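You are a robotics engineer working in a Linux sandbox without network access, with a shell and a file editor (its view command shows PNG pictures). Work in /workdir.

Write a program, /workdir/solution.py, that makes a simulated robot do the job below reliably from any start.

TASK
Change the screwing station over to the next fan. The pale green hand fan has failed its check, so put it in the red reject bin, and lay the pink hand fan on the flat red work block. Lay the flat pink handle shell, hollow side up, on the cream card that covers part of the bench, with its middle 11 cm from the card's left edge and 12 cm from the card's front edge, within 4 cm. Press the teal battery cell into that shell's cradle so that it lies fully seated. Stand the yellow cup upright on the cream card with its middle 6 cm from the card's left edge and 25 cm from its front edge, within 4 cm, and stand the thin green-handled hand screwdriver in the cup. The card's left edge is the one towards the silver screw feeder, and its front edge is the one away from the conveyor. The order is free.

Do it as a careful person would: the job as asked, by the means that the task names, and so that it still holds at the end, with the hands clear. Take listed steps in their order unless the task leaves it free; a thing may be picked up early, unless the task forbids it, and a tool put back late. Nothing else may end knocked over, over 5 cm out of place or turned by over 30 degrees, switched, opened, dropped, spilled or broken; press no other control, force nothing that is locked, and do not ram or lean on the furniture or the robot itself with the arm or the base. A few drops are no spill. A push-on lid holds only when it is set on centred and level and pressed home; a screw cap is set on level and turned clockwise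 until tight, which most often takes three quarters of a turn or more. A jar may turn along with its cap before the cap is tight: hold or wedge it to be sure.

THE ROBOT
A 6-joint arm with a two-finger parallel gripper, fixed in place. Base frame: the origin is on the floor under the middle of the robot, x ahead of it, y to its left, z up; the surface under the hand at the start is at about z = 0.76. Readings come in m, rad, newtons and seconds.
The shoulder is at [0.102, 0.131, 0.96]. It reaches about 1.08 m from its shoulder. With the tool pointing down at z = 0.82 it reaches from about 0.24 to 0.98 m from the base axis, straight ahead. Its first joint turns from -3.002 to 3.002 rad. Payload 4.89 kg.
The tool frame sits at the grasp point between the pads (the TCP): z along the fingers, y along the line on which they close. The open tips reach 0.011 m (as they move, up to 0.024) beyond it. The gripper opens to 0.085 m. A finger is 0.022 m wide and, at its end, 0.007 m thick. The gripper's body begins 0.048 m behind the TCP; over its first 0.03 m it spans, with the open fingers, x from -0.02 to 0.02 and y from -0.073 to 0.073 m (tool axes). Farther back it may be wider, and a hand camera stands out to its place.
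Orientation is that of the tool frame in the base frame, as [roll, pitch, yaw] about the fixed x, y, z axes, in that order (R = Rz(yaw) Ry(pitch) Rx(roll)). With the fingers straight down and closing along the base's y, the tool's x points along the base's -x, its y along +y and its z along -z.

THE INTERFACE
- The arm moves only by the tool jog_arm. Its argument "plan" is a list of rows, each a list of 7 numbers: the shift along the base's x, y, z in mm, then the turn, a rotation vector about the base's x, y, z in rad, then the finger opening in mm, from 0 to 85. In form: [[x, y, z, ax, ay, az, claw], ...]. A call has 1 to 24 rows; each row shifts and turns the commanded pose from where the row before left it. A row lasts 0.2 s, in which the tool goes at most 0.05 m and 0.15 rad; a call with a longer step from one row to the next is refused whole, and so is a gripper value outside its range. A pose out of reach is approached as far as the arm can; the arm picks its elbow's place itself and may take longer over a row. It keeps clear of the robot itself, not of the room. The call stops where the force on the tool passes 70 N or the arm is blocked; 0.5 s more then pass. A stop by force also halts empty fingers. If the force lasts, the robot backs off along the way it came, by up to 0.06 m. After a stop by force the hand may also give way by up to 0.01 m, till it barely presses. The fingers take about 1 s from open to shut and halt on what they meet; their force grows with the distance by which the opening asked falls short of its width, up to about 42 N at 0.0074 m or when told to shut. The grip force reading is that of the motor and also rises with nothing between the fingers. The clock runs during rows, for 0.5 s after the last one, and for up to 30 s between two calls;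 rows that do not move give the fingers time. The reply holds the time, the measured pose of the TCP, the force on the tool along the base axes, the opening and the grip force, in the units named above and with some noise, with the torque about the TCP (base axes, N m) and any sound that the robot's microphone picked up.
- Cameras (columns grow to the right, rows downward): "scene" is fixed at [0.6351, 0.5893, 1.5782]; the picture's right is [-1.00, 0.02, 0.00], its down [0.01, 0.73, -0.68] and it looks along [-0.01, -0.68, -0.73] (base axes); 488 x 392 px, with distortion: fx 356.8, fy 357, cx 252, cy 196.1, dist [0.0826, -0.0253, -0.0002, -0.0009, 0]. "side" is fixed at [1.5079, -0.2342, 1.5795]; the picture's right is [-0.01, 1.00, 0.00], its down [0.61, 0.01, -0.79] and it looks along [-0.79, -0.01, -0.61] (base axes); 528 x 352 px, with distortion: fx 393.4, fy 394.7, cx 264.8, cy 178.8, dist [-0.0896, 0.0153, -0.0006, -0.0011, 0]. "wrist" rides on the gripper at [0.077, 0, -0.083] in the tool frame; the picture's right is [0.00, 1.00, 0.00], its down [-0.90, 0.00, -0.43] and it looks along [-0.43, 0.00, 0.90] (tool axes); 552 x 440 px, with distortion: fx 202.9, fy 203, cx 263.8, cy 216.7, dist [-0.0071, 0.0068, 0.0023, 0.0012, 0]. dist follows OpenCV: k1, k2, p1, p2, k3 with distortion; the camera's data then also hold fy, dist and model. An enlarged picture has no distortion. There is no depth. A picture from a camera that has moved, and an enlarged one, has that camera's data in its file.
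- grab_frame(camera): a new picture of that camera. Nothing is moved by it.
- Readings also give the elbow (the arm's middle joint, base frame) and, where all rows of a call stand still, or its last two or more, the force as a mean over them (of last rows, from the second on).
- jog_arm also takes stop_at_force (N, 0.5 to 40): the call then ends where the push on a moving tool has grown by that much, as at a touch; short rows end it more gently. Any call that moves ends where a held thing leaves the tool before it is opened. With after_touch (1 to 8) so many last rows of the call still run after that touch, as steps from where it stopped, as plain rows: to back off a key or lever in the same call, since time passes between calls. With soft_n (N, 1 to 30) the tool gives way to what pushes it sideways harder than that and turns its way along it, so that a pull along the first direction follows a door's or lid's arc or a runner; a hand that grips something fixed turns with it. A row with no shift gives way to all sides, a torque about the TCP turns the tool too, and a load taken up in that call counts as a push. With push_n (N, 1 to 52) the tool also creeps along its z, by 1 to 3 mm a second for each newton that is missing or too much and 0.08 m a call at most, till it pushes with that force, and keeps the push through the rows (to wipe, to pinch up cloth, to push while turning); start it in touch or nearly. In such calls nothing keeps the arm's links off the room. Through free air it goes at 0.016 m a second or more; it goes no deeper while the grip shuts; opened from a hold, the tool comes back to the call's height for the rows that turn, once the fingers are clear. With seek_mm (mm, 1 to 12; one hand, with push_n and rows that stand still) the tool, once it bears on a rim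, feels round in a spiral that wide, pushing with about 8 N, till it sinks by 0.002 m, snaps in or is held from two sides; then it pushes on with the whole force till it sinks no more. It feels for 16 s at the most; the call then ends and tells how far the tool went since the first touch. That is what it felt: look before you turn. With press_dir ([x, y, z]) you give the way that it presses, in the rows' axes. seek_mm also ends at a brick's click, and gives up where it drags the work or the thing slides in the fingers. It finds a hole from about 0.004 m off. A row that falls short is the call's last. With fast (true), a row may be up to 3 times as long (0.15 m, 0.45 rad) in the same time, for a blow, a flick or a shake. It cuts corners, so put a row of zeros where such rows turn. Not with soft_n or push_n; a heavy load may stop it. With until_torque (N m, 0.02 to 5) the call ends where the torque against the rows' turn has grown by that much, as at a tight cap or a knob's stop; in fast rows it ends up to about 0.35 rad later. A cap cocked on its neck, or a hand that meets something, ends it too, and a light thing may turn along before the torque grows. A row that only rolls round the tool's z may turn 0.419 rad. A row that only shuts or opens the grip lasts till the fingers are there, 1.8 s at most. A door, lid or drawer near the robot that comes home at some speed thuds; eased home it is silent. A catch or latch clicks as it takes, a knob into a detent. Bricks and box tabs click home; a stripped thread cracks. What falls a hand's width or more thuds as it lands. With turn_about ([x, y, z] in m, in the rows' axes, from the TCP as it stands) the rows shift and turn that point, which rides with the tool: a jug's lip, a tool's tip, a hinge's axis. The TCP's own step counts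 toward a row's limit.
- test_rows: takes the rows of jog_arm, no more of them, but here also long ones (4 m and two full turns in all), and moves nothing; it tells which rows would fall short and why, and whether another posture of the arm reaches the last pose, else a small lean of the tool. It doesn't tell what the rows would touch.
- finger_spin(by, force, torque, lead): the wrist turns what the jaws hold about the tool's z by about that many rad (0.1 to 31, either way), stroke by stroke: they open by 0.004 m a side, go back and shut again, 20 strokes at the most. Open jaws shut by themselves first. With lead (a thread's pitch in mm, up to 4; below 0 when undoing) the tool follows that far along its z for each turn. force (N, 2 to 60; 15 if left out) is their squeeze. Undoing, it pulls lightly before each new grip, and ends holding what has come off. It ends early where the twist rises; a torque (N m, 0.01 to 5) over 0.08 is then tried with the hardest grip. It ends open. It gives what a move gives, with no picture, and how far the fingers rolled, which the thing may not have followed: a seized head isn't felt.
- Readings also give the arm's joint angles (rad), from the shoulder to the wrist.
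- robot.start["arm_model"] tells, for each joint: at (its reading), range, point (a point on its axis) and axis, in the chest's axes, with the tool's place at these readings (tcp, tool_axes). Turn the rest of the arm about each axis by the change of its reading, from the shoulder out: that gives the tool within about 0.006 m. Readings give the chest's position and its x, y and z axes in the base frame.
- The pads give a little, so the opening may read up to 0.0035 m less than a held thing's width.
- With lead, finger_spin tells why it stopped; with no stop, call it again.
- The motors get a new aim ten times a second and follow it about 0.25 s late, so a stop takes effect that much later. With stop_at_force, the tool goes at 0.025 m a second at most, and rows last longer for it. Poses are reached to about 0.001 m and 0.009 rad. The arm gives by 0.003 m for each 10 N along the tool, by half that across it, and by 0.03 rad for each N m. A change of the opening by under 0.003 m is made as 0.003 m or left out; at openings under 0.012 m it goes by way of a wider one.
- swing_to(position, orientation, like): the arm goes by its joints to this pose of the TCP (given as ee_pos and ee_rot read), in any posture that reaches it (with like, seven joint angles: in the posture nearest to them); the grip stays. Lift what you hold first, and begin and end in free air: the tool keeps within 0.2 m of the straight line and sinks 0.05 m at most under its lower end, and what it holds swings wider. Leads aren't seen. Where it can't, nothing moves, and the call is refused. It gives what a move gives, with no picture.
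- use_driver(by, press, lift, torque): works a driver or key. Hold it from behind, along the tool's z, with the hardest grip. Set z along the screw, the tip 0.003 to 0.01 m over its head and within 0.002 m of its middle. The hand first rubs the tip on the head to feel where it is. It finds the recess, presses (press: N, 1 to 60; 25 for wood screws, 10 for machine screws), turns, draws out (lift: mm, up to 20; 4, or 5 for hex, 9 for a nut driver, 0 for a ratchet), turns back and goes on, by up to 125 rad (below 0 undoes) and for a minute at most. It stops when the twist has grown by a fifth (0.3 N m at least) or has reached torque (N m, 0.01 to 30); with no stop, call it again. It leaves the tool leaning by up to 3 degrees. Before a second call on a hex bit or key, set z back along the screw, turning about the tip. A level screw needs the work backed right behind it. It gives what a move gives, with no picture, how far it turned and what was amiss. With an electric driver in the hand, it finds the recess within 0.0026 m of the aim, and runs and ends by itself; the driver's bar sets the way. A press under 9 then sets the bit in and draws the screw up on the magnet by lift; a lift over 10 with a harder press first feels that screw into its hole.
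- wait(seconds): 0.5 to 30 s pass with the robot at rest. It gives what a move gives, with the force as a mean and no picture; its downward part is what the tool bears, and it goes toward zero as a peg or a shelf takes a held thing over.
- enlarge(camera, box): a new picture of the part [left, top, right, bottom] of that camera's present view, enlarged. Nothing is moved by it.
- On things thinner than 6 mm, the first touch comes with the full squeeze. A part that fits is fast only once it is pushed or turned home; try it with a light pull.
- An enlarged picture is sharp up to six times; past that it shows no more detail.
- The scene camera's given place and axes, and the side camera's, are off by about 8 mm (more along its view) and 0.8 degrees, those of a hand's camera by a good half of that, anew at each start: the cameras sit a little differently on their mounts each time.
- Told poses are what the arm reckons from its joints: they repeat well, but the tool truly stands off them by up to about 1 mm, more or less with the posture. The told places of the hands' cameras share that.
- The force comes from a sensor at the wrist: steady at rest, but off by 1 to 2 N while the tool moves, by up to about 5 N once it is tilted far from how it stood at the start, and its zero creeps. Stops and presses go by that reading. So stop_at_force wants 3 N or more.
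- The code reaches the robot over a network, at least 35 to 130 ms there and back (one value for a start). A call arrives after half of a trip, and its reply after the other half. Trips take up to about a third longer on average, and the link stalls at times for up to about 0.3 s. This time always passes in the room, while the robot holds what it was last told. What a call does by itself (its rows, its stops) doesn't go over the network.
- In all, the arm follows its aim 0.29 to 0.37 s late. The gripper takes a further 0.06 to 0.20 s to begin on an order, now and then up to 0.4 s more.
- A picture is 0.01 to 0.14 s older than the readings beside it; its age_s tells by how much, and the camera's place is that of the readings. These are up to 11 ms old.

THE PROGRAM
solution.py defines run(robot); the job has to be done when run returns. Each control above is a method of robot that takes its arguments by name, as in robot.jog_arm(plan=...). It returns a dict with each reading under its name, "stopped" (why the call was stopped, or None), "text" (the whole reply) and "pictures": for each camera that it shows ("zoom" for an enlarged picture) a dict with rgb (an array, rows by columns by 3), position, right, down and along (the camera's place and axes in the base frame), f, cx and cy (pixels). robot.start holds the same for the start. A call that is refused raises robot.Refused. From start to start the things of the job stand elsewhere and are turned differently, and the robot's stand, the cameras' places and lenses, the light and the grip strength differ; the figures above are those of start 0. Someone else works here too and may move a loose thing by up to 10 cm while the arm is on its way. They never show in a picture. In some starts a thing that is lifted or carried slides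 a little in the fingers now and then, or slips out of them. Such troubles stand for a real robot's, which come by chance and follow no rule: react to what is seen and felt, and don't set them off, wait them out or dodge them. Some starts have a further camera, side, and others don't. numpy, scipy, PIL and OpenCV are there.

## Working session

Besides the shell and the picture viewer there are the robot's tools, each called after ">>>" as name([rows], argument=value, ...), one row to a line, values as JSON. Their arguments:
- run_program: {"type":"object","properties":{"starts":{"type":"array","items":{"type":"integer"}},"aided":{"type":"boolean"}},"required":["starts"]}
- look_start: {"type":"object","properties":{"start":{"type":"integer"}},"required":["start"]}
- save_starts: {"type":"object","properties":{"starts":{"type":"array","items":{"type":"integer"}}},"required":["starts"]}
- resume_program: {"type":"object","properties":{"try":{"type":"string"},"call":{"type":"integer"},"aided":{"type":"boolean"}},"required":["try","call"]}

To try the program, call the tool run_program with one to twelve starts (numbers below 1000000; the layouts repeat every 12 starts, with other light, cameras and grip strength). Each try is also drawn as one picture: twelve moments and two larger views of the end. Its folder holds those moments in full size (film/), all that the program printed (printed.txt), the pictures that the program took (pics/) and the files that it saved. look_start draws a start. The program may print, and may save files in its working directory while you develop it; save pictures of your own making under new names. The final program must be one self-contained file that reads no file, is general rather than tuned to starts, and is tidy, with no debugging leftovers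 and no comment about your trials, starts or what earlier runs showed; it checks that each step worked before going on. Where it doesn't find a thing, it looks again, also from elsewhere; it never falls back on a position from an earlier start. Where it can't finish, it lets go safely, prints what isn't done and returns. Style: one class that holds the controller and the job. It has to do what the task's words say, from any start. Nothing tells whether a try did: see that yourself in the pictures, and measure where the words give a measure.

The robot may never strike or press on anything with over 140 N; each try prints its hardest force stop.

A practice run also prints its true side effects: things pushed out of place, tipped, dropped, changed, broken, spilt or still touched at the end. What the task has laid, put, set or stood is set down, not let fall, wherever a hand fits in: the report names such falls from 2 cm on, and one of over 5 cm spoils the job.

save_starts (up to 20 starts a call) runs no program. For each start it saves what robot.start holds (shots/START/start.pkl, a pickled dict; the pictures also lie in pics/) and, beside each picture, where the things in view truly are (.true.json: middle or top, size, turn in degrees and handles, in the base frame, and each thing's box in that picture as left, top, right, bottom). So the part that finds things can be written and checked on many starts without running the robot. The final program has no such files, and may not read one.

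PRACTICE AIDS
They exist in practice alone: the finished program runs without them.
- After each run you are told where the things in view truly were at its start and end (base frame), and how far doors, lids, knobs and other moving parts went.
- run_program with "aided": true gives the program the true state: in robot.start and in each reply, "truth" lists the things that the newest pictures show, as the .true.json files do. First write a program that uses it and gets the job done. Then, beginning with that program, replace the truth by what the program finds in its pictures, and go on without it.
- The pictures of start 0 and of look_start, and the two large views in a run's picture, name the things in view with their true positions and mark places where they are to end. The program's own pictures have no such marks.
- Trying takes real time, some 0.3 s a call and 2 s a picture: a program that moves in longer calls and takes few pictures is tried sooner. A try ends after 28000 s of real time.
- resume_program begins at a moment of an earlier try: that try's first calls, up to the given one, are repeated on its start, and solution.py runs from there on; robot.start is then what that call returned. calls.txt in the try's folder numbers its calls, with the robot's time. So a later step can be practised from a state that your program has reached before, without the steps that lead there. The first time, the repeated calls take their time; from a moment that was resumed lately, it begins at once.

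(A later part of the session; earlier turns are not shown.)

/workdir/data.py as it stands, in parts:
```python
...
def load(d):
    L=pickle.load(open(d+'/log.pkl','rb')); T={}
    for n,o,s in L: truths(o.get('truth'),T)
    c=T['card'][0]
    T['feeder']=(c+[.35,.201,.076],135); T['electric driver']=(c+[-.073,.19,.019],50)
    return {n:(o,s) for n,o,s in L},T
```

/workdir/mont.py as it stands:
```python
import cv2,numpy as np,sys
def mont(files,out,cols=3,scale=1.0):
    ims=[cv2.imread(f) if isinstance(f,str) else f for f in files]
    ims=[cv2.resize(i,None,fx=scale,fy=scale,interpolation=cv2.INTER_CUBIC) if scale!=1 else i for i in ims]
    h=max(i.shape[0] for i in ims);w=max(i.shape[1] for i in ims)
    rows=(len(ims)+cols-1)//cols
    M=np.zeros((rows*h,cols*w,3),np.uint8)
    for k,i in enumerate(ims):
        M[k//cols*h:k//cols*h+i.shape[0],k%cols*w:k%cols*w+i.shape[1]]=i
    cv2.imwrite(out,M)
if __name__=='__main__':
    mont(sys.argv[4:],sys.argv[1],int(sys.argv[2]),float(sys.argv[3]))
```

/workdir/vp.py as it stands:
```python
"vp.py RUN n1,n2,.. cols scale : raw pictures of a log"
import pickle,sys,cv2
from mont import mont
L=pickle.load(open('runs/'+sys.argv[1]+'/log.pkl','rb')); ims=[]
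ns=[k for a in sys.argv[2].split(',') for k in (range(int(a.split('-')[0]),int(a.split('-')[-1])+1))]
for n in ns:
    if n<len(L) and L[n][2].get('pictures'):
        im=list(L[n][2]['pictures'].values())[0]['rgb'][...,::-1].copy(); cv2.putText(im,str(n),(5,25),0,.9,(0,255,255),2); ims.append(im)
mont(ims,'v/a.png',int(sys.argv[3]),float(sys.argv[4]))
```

View /workdir/v/a.png

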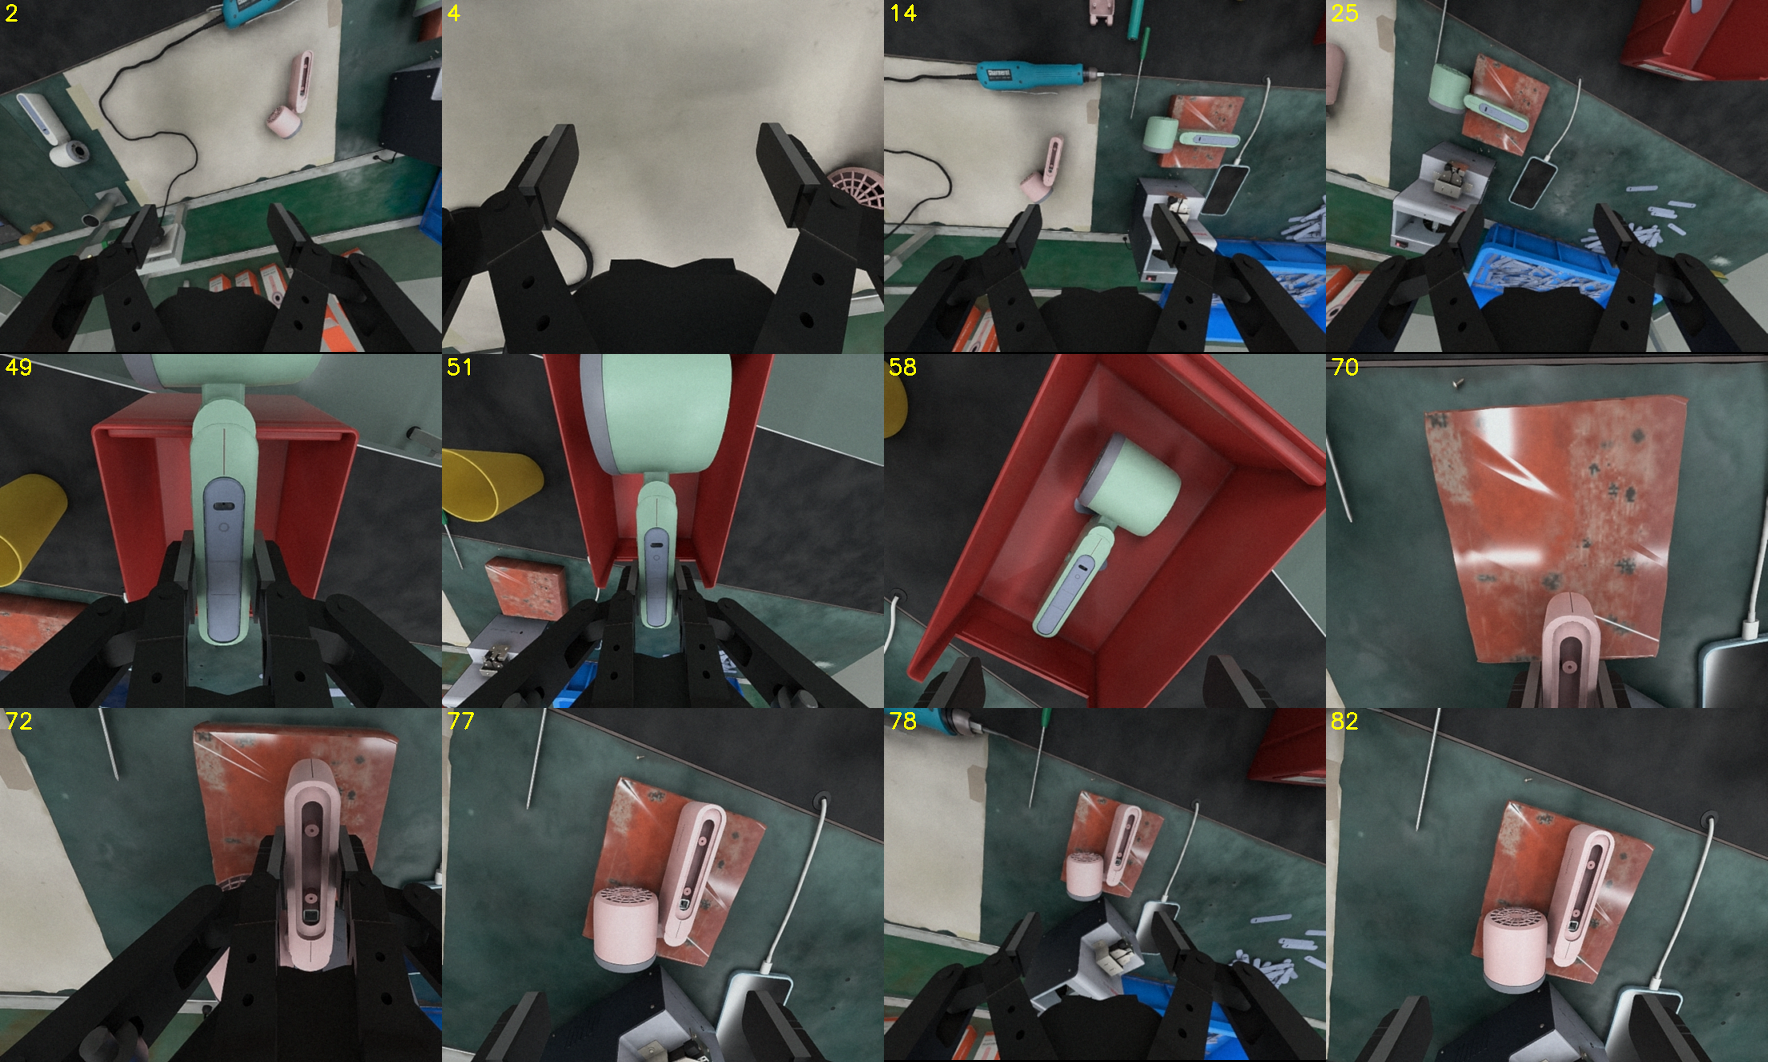

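```bash
cd /workdir && python vp.py 007_start2 50,52,54,60,61,65,77,79,84,111,113,115,120,123,150,182,184,186,193,196 5 .65; grep -n 'feeder' runs/007_start2/notes.txt | head -5
```

```text
15:  8   16.7   see feeder True (0.9905 -0.4501 0.7602 y-1.6 p-0 t0) 0.62
17:  8   16.7 locate feeder
19: 10   22.8   SEE feeder False LOST
275:158  335.9   see feeder True (1.0082 -0.4123 0.7602 y141.1 p-0 t0) 0.80
301:170  356.7   see feeder True (1.0094 -0.4127 0.7602 y141.3 p-0 t0) 0.81 d1.2
```

View /workdir/v/a.png

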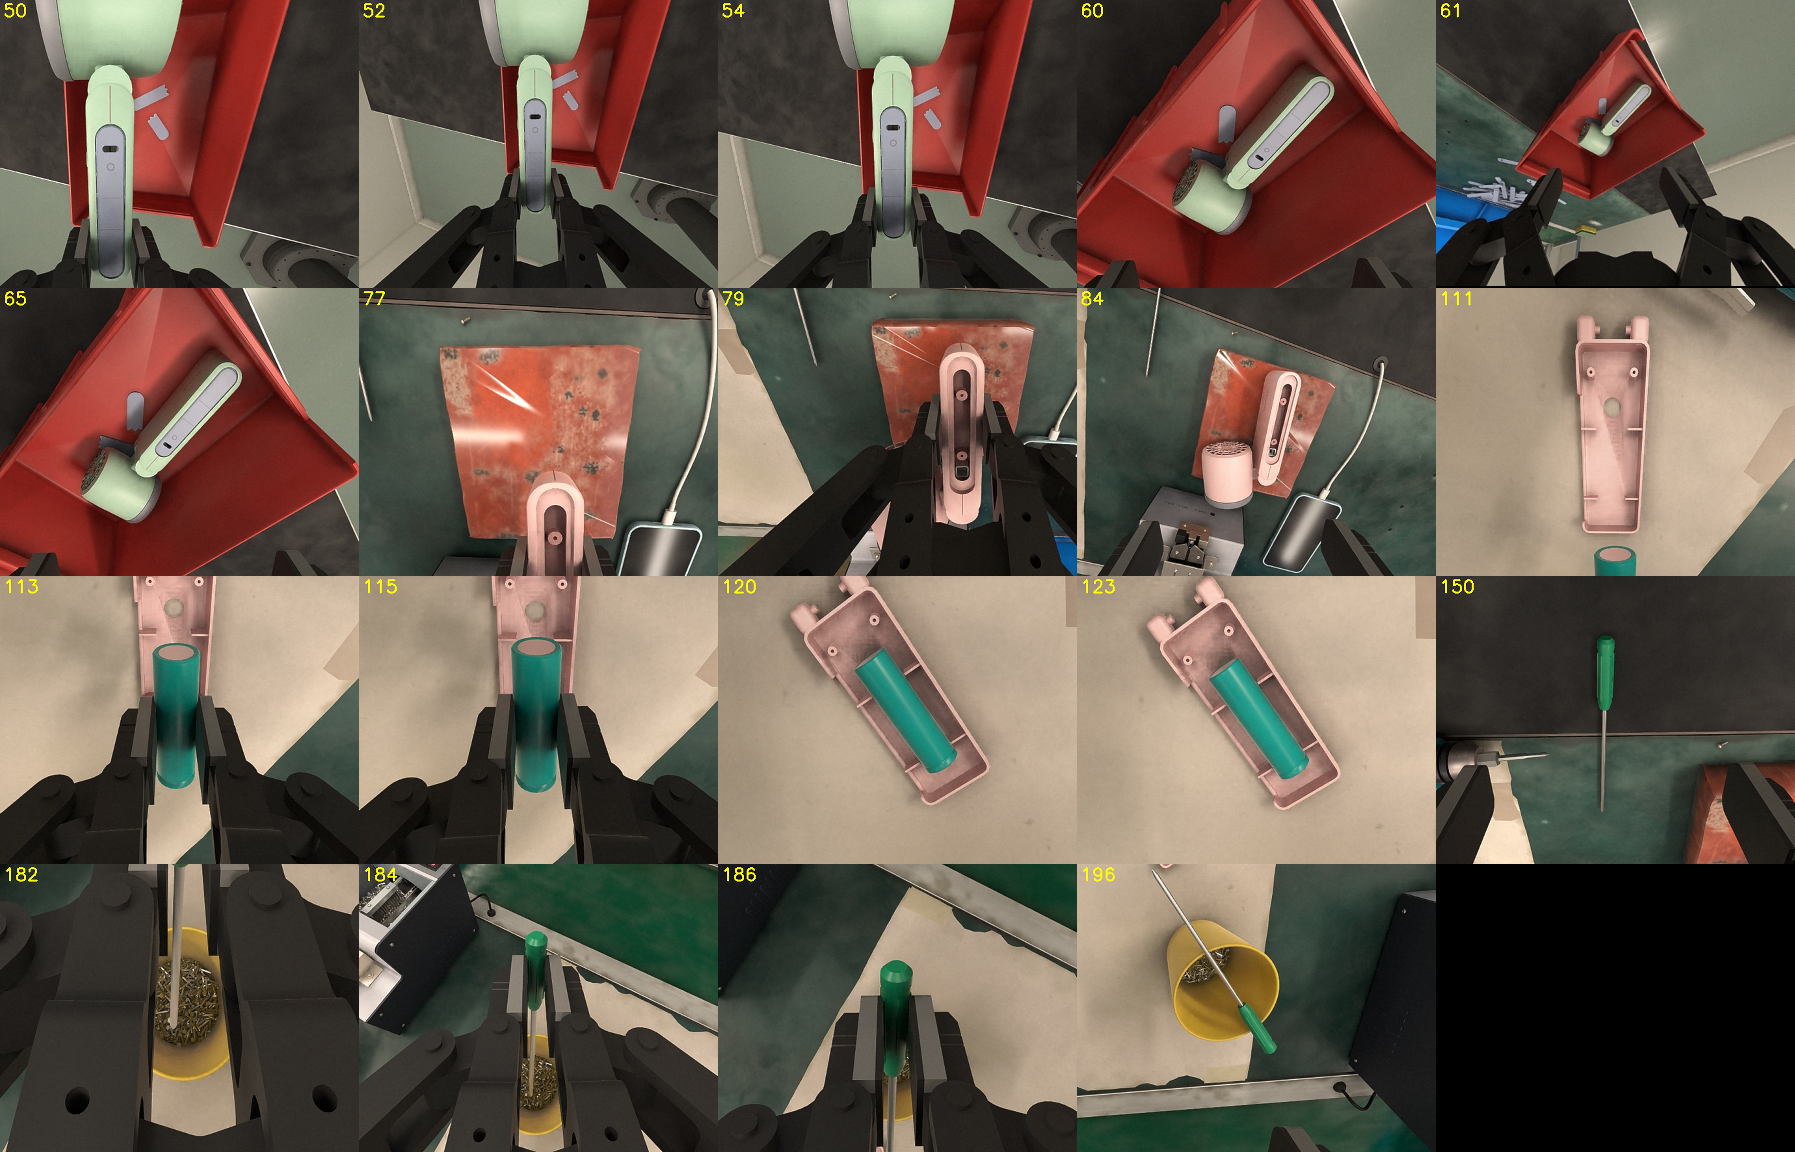

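```bash
cd /workdir && python - <<'E'
import pickle
def show(o,tag):
    for t in o.get('truth') or []:
        if 'fan' in t['name'] and 'carton' not in t['name'] and 'impeller' not in t['name']: print(tag,{k:v for k,v in t.items() if k not in('box',)})
L=pickle.load(open('runs/004_start0/log.pkl','rb'))
for n,o,s in L:
    if n in('p1','p4','g5'): show(o,'004 '+n)
L=pickle.load(open('runs/007_start0/log.pkl','rb'))
for n in(0,58,77): show(L[n][2],'007_0 %d'%n)
L=pickle.load(open('runs/007_start2/log.pkl','rb'))
for n in(65,84): show(L[n][2],'007_2 %d'%n)
for n in range(178,191):
    print(n,[(t['centre'],t.get('tilt')) for t in L[n][2].get('truth') or [] if t['name']=='small screwdriver'],L[n][2].get('ee_pos'),L[n][2].get('ee_rot'),L[n][2].get('grip_width'))
E
grep 'truth pink' runs/007_start0/notes.txt | tail -5; ls runs/007_start0/film; python mont.py v/a.png 2 1.6 $(ls runs/007_start0/film/* | tail -1) $(ls runs/007_start2/film/* | tail -1)
```

```text
004 g5 {'name': 'finished hand fan', 'centre': [0.822, 0.121, 0.787], 'size': [0.113, 0.024, 0.04], 'yaw': 150.0, 'tilt': 4, 'foot_top_z': [0.764, 0.811]}
004 g5 {'name': 'screwless hand fan', 'centre': [0.685, -0.485, 0.784], 'size': [0.113, 0.024, 0.04], 'yaw': -57.0, 'tilt': 4, 'foot_top_z': [0.76, 0.807]}
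004 g5 {'name': 'fan head', 'centre': [0.746, 0.166, 0.793], 'handles': [[0.746, 0.167, 0.793]], 'moves': 'turns', 'axis': [-0.04, 0.05, -1.0], 'pivot': [0.781, 0.146, 0.79], 'now': 0.2, 'shut_open': [0.0, 80.0]}
004 p1 {'name': 'finished hand fan', 'centre': [0.822, 0.121, 0.787], 'size': [0.113, 0.024, 0.04], 'yaw': 150.0, 'tilt': 4, 'foot_top_z': [0.764, 0.811]}
004 p1 {'name': 'screwless hand fan', 'centre': [0.685, -0.485, 0.784], 'size': [0.113, 0.024, 0.04], 'yaw': -57.0, 'tilt': 4, 'foot_top_z': [0.76, 0.807]}
004 p1 {'name': 'fan head', 'centre': [0.705, -0.565, 0.789], 'handles': [[0.706, -0.566, 0.789]], 'moves': 'turns', 'axis': [0.01, -0.07, -1.0], 'pivot': [0.711, -0.526, 0.787], 'now': 40.0, 'shut_open': [0.0, 80.0]}
004 p4 {'name': 'finished hand fan', 'centre': [0.822, 0.121, 0.787], 'size': [0.113, 0.024, 0.04], 'yaw': 150.0, 'tilt': 4, 'foot_top_z': [0.764, 0.811]}
004 p4 {'name': 'screwless hand fan', 'centre': [0.826, -0.191, 0.813], 'size': [0.113, 0.024, 0.04], 'yaw': -45.0, 'tilt': 4, 'foot_top_z': [0.789, 0.836]}
004 p4 {'name': 'fan button', 'centre': [0.845, -0.193, 0.813], 'moves': 'slides', 'axis': [-0.71, -0.7, 0.04], 'now': -0.0, 'shut_open': [0.0, 0.001]}
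004 p4 {'name': 'fan head', 'centre': [0.863, -0.265, 0.818], 'handles': [[0.863, -0.266, 0.818]], 'moves': 'turns', 'axis': [0.01, -0.07, -1.0], 'pivot': [0.86, -0.225, 0.815], 'now': 40.3, 'shut_open': [0.0, 80.0]}
007_0 0 {'name': 'finished hand fan', 'centre': [0.847, -0.214, 0.81], 'size': [0.113, 0.024, 0.04], 'yaw': -135.0, 'tilt': 0, 'foot_top_z': [0.79, 0.83]}
007_0 0 {'name': 'screwless hand fan', 'centre': [0.685, -0.485, 0.784], 'size': [0.113, 0.024, 0.04], 'yaw': -57.0, 'tilt': 4, 'foot_top_z': [0.76, 0.807]}
007_0 58 {'name': 'finished hand fan', 'centre': [0.818, 0.121, 0.787], 'size': [0.113, 0.024, 0.04], 'yaw': 149.0, 'tilt': 3, 'foot_top_z': [0.764, 0.811]}
007_0 58 {'name': 'screwless hand fan', 'centre': [0.685, -0.485, 0.784], 'size': [0.113, 0.024, 0.04], 'yaw': -57.0, 'tilt': 4, 'foot_top_z': [0.76, 0.807]}
007_0 58 {'name': 'fan button', 'centre': [0.798, 0.119, 0.788], 'moves': 'slides', 'axis': [0.51, 0.86, 0.0], 'now': -0.0, 'shut_open': [0.0, 0.001]}
007_0 58 {'name': 'fan head', 'centre': [0.742, 0.166, 0.792], 'handles': [[0.741, 0.167, 0.792]], 'moves': 'turns', 'axis': [-0.05, 0.03, -1.0], 'pivot': [0.776, 0.146, 0.79], 'now': 0.0, 'shut_open': [0.0, 80.0]}
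007_0 77 {'name': 'finished hand fan', 'centre': [0.818, 0.121, 0.787], 'size': [0.113, 0.024, 0.04], 'yaw': 149.0, 'tilt': 3, 'foot_top_z': [0.764, 0.811]}
007_0 77 {'name': 'screwless hand fan', 'centre': [0.84, -0.194, 0.812], 'size': [0.113, 0.024, 0.04], 'yaw': -39.0, 'tilt': 10, 'foot_top_z': [0.79, 0.834]}
007_0 77 {'name': 'fan head', 'centre': [0.859, -0.259, 0.819], 'handles': [[0.858, -0.26, 0.819]], 'moves': 'turns', 'axis': [-0.11, -0.14, -0.98], 'pivot': [0.878, -0.224, 0.812], 'now': 80.0, 'shut_open': [0.0, 80.0]}
007_2 65 {'name': 'finished hand fan', 'centre': [0.982, 0.281, 0.787], 'size': [0.113, 0.024, 0.04], 'yaw': -31.0, 'tilt': 4, 'foot_top_z': [0.764, 0.811]}
007_2 65 {'name': 'screwless hand fan', 'centre': [0.721, -0.52, 0.784], 'size': [0.113, 0.024, 0.04], 'yaw': -57.0, 'tilt': 4, 'foot_top_z': [0.76, 0.807]}
007_2 65 {'name': 'fan head', 'centre': [1.057, 0.235, 0.793], 'handles': [[1.058, 0.234, 0.793]], 'moves': 'turns', 'axis': [0.04, -0.04, -1.0], 'pivot': [1.023, 0.256, 0.79], 'now': 0.2, 'shut_open': [0.0, 80.0]}
007_2 84 {'name': 'finished hand fan', 'centre': [0.982, 0.281, 0.787], 'size': [0.113, 0.024, 0.04], 'yaw': -31.0, 'tilt': 4, 'foot_top_z': [0.764, 0.811]}
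007_2 84 {'name': 'screwless hand fan', 'centre': [0.879, -0.23, 0.812], 'size': [0.113, 0.024, 0.04], 'yaw': -36.0, 'tilt': 10, 'foot_top_z': [0.79, 0.834]}
007_2 84 {'name': 'fan head', 'centre': [0.901, -0.294, 0.819], 'handles': [[0.901, -0.295, 0.819]], 'moves': 'turns', 'axis': [-0.1, -0.14, -0.98], 'pivot': [0.918, -0.259, 0.812], 'now': 80.0, 'shut_open': [0.0, 80.0]}
178 [([0.71, -0.292, 0.765], 90)] [0.672, -0.2452, 0.7876] [-3.136, 0.169, 2.31] 0.0091
179 [([0.711, -0.291, 0.858], 90)] [0.6722, -0.2452, 0.881] [-3.138, 0.168, 2.312] 0.0091
180 [([0.761, -0.499, 0.979], 48)] [0.7798, -0.4695, 1.0327] [2.593, -0.572, 0.525] 0.0091
181 [([0.819, -0.554, 1.018], 23)] [0.8213, -0.5551, 1.0812] [-3.133, -0.997, -0.286] 0.0091
182 [([0.819, -0.554, 1.018], 23)] None None None
183 [([0.819, -0.554, 0.957], 23)] [0.8211, -0.555, 1.02] [3.135, -1.001, -0.274] 0.0091
184 [([0.819, -0.554, 0.957], 23)] None None None
185 [([0.795, -0.548, 0.981], 44)] [0.8195, -0.555, 1.0396] [3.14, -0.627, -0.276] 0.0091
186 [([0.795, -0.548, 0.981], 44)] None None None
187 [([0.79, -0.546, 0.998], 55)] [0.8239, -0.5561, 1.0511] [-3.14, -0.443, -0.278] 0.0091
188 [([0.79, -0.546, 0.998], 55)] None None None
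189 [([0.786, -0.546, 0.875], 59)] [0.8228, -0.5549, 0.9249] [3.136, -0.447, -0.274] 0.0087
190 [([0.782, -0.541, 0.862], 87)] [0.8229, -0.5551, 0.9254] [3.136, -0.447, -0.274] 0.0236
 68  176.6    truth pink fan [0.684, -0.485, 0.82] -57.0
 69  180.9    truth pink fan [0.899, -0.257, 0.843] -47.0
 71  183.6    truth pink fan [0.846, -0.195, 0.841] -40.0
 73  186.9    truth pink fan [0.84, -0.195, 0.816] -43.0
 74  188.2    truth pink fan [0.84, -0.194, 0.812] -39.0
00_0s.png
01_58s.png
02_137s.png
03_236s.png
04_377s.png
05_593s.png
06_907s.png
07_1123s.png
08_1385s.png
09_1705s.png
10_2216s.png
11_2713s.png
```

View /workdir/v/a.png

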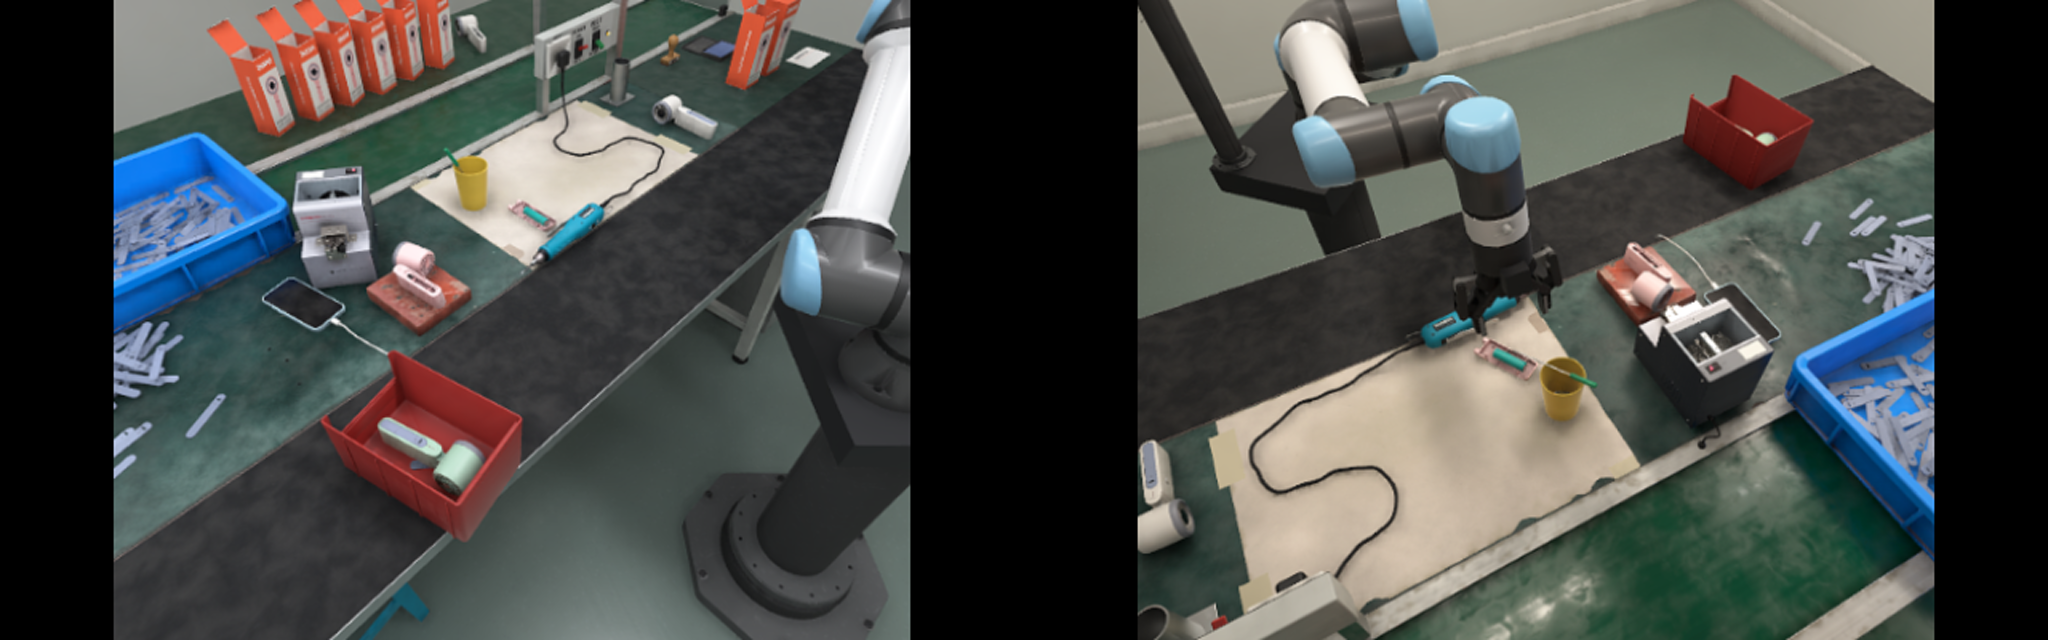

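```bash
cd /workdir && ls && wc -l p*.py && cat build.sh && cat p1.py p1b.py
```

```text
build.sh
cal.py
col.py
data.py
dev.py
devbase.py
devsol.py
e2.py
e3.py
e4.py
e5.py
final.py
fing.py
fing2.py
fing3.py
lay.py
m0.npy
meas.py
mont.py
p1.py
p1b.py
p2.py
p3.py
p4.py
p5.py
p6.py
pdev.py
pics
ref.pkl
ref.py
rows.pkl
runs
shots
show.py
shrink.py
solution.py
start0
t1.py
t2.py
t3.py
t4.py
t5.py
t6.py
v
vlog.py
vmulti.py
vp.py
  113 p1.py
  134 p1b.py
  107 p2.py
  128 p3.py
   55 p4.py
  156 p5.py
  532 p6.py
   61 pdev.py
 1286 total
#!/bin/sh
cat p1.py p1b.py p2.py p3.py p4.py p5.py p6.py > final.py
cat final.py pdev.py > devsol.py
if [ "$1" = dev ]; then cp devsol.py solution.py; else cp final.py solution.py; fi
"""Change the screwing station over to the next fan.

Every thing is a few convex solids and a colour. It is found by fitting the
outline of those solids to the wrist camera's pictures, and the same solids
serve to choose grips and paths that keep clear of everything else.
Poses are 4 x 4 matrices, lengths are in m and angles in degrees.
"""
from contextlib import suppress
from functools import lru_cache
from itertools import product
from types import SimpleNamespace

import cv2
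import numpy as np
from numpy.linalg import inv, norm
from scipy import ndimage
from scipy.spatial import ConvexHull, cKDTree
from scipy.spatial.transform import Rotation

X, Y, Z = np.eye(3)


# ---------------------------------------------------------------- geometry

def shift(offset):
    pose = np.eye(4)
    pose[:3, 3] = offset
    return pose


def turn(vector):
    """The rotation about a vector, by as many degrees as it is long."""
    pose = np.eye(4)
    pose[:3, :3] = cv2.Rodrigues(np.radians(np.array(vector, float)))[0]
    return pose


def about(point, vector):
    return shift(point) @ turn(vector) @ shift(-point)


def frame(origin, x, z):
    return np.vstack([np.column_stack([x, np.cross(z, x), z, origin]), [0, 0, 0, 1]])


def apply(pose, points):
    return np.asarray(points) @ pose[:3, :3].T + pose[:3, 3]


def placed(pose, solids):
    return [apply(pose, solid) for solid in solids]


def unit(vectors):
    return vectors / (norm(vectors, axis=-1, keepdims=True) + 1e-12)


def heading(vector):
    return np.degrees(np.arctan2(vector[1], vector[0]))


def angle_between(a, b):
    return np.degrees(np.arccos(np.clip(unit(a) @ unit(b), -1, 1)))


def swing(a, b):
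    """The shortest rotation vector that takes one direction to another."""
    return unit(np.cross(a, b) + 1e-9 * X) * angle_between(a, b)


def box(x, y, z):
    return np.array(list(product(x, y, z)), float)


def rounded(axis, levels, centres=((0, 0, 0),), sides=16):
    """The corners of a solid made of circles: (place along the axis, radius) at each centre."""
    angles = np.linspace(0, 2 * np.pi, sides, endpoint=False)[:, None]
    ring = np.cos(angles) * np.roll(axis, 1) + np.sin(angles) * np.roll(axis, 2)
    return np.vstack([centre + place * axis + radius * ring
                      for centre in np.array(centres, float) for place, radius in levels])



def make_body(solids):
    """Convex solids, with points along their edges and the planes of their faces."""
    hulls = [ConvexHull(solid) for solid in solids]
    points = [hull.points[hull.vertices] for hull in hulls]
    for hull in hulls:
        for face, corner in product(range(len(hull.simplices)), range(3)):
            other = hull.neighbors[face, corner]
            if other > face and hull.equations[face, :3] @ hull.equations[other, :3] < 0.999:
                a, b = hull.points[np.delete(hull.simplices[face], corner)]
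                points.append(np.linspace(a, b, int(norm(a - b) / 0.007) + 2)[1:-1])
    planes = [np.unique(hull.equations.round(5), axis=0) for hull in hulls]
    corners = np.vstack(solids)
    return SimpleNamespace(solids=solids, corners=corners, points=np.vstack(points),
                           low=corners.min(0), high=corners.max(0), planes=np.vstack(planes),
                           starts=np.cumsum([0] + [len(part) for part in planes[:-1]]))


def clearance(body, pose, other, other_pose, enough=0.03):
    """The gap between two bodies, up to what is enough; below zero where they overlap."""
    gap = enough
    ours, theirs = apply(pose, body.corners), apply(other_pose, other.corners)
    if max(*(ours.min(0) - theirs.max(0)), *(theirs.min(0) - ours.max(0))) > enough:
        return gap
    for a, b, relative in ((body, other, inv(other_pose) @ pose), (other, body, inv(pose) @ other_pose)):
        points = apply(relative, a.points)
        points = points[((points > b.low - enough) & (points < b.high + enough)).all(1)]
        if len(points):
            beyond = points @ b.planes[:, :3].T + b.planes[:, 3]
            gap = min(gap, np.maximum.reduceat(beyond, b.starts, axis=1).min())
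    return gap

# ---------------------------------------------------------------- the hand

OPEN = 0.085
CAMERA = shift([0.077, 0, -0.0821]) @ turn(-25.5 * Y) @ turn(90 * Z)


def pointing_down(yaw, pitch=0.0):
    """The tool with its camera on the side away from yaw and its fingers leaning towards yaw."""
    return turn(yaw * Z) @ turn((180 - pitch) * Y)


def tip_length(opening):
    """How far the finger tips reach beyond the tool's origin."""
    return np.sqrt(0.0571 ** 2 - (opening / 2 - 0.006) ** 2) - 0.033


def pads(opening):
    tip, inner = tip_length(opening), opening / 2
    centres = box([-0.007, 0.007], [0], [tip - 0.004, tip - 0.0335])
    pad = rounded(Y, [(inner, 0.004), (inner + 0.0065, 0.004)], centres, sides=12)
    return [pad, pad * [1, -1, 1]]


def hand_solids(opening):
    """Pads, finger links, palm, wrist, camera and the box opposite it, in the tool's frame."""
    tip, inner = tip_length(opening), opening / 2
    knuckle = (0, 0.058 + 0.08 * opening, -0.066 - 0.29 * opening)
    finger = [box([-0.0075, 0.0075], [inner + 0.006, inner + 0.0135], [tip - 0.045, tip - 0.005]),
              rounded(X, [(-0.0135, 0.006), (0.0135, 0.006)],
                      [knuckle, (0, inner + 0.027, tip - 0.051), (0, inner + 0.01, tip - 0.04)], 8),
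              rounded(X, [(-0.0195, 0.006), (0.0195, 0.006)],
                      [(0, 0.0127, -0.08), (0, inner + 0.007, tip - 0.045)], 8)]
    camera = [(x, y, z) for y in (-0.013, 0.013) for x, z in
              [(0.035, -0.13), (0.099, -0.108), (0.089, -0.085), (0.066, -0.095)]]
    return [*pads(opening), *finger, *(part * [1, -1, 1] for part in finger),
            np.vstack([box([-0.016, 0.016], [-0.02, 0.02], [-0.0505]),
                       box([-0.02, 0.02], [-0.042, 0.042], [-0.085, -0.105])]),
            rounded(Z, [(-0.105, 0.038), (-0.24, 0.05)], sides=12),
            box([-0.055, -0.032], [-0.02, 0.02], [-0.123, -0.085]), np.array(camera)]


# ---------------------------------------------------------------- the things
# Each has its origin under its middle, on the surface that it rests on.

FAN_HINGE = np.array([0.048, 0, 0.02])


def fan_solids(fold):
    """A fan on the narrow side of its handle, with its head towards x."""
    handle = rounded(Z, [(0, 0.012), (0.04, 0.012)], [(-0.0445, 0, 0), (0.0455, 0, 0)])
    head = rounded(Y, [(-0.031, 0.027), (0.031, 0.029)], [(0.089, 0, 0.02)])
    return [handle, apply(about(FAN_HINGE, -fold * Z), head)]


def shell_solids():
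    body = rounded(Z, [(0, 0.003), (0.012, 0.005)], box([-0.0545, 0.044], [-0.015, 0.015], [0]), 8)
    lug = rounded(Y, [(0.009, 0.007), (0.0185, 0.007)], [(0.0525, 0, 0.007)], 8)
    return [body, lug, lug * [1, -1, 1]]


def battery_solids():
    return [rounded(X, [(-0.0325, 0.009), (0.0325, 0.009)], [0.009 * Z])]


def cup_solids():
    return [rounded(Z, [(0, 0.029), (0.1, 0.0365)], sides=24)]


def screwdriver_solids():
    return [rounded(X, [(-0.0775, 0.005), (-0.031, 0.005)], [0.0045 * Z], 12),
            rounded(X, [(-0.031, 0.0015), (0.0775, 0.0015)], [0.0045 * Z], 6)]


def bin_solids():
    """Two sides, the back, the low front and the floor."""
    length, width = [-0.1175, 0.1175], [-0.074, 0.074]
    side = box(length, [0.069, 0.074], [0, 0.125])
    return [side, side * [1, -1, 1], box([-0.1175, -0.104], width, [0, 0.125]),
            box([0.111, 0.1175], width, [0, 0.062]), box(length, width, [0, 0.004])]


def block_solids():
    return [box([-0.066, 0.066], [-0.0745, 0.0745], [0, 0.03])]



def feeder_solids():
    return [box([-0.09, 0.09], [-0.06, 0.06], [0, 0.1]), box([-0.09, 0], [-0.06, 0.06], [0, 0.155])]


def electric_driver_solids():
    """The body, and room on either side for its bit, its cord and its start lever."""
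    return [rounded(X, [(-0.085, 0.017), (0, 0.021), (0.085, 0.017)], [0.019 * Z], 8),
            np.vstack([box([-0.18, 0.18], [0], [0, 0.02]), box([-0.06, 0.06], [-0.034, 0.034], [0, 0.03])])]


def resting_poses(corners, weight, downs):
    """How a thing with its weight at this point settles when laid with these sides down."""
    faces = ConvexHull(corners - weight).equations
    nearest = [faces[np.where(faces[:, :3] @ down > 0.9, faces[:, 3], -1).argmax()] for down in downs]
    turns = [turn(swing(face[:3], -Z)) for face in nearest]
    return [shift(-apply(pose, corners)[:, 2].min() * Z) @ pose for pose in turns]


def make_kind(solids, colours, coloured_solids=None, yaws=360, rests=()):
    """A thing: its body, its main and further colours, and the ways that it may lie."""
    shown = make_body(solids[:coloured_solids])
    return SimpleNamespace(body=make_body(solids), colours=colours, shown=shown.solids,
                           middle=(shown.low + shown.high) / 2, length=max(shown.high - shown.low),
                           dots=shown.points[::len(shown.points) // 100 + 1],
                           yaws=range(0, yaws, 15), rests=[np.eye(4), *rests])


def fan_kind(fold, *colours):
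    solids = fan_solids(fold)
    weight = (solids[0].mean(0) + solids[1].mean(0)) / 2
    rests = resting_poses(np.vstack(solids), weight, [-Z, Z, -Y, Y])
    return make_kind(solids, [*colours, "glare", "trim grey"], rests=rests)


# From tall to flat, so that each is known before it can hide another.
KINDS = {
    "feeder": make_kind(feeder_solids(), ["silver", "glare"]),
    "bin": make_kind(bin_solids(), ["red"]),
    "cup": make_kind(cup_solids(), ["yellow"], yaws=1),
    "electric driver": make_kind(electric_driver_solids(), ["blue"], 1, yaws=180),
    "block": make_kind(block_solids(), ["brick red", "pink", "glare"], yaws=180),
    "green fan": fan_kind(0, "pale green", "green sheen"),
    "pink fan": fan_kind(40, "pink"),
    "battery": make_kind(battery_solids(), ["teal"], yaws=180),
    "screwdriver": make_kind(screwdriver_solids(), ["green"], 1, yaws=180),
    "shell": make_kind(shell_solids(), ["pink", "glare"]),
}
```

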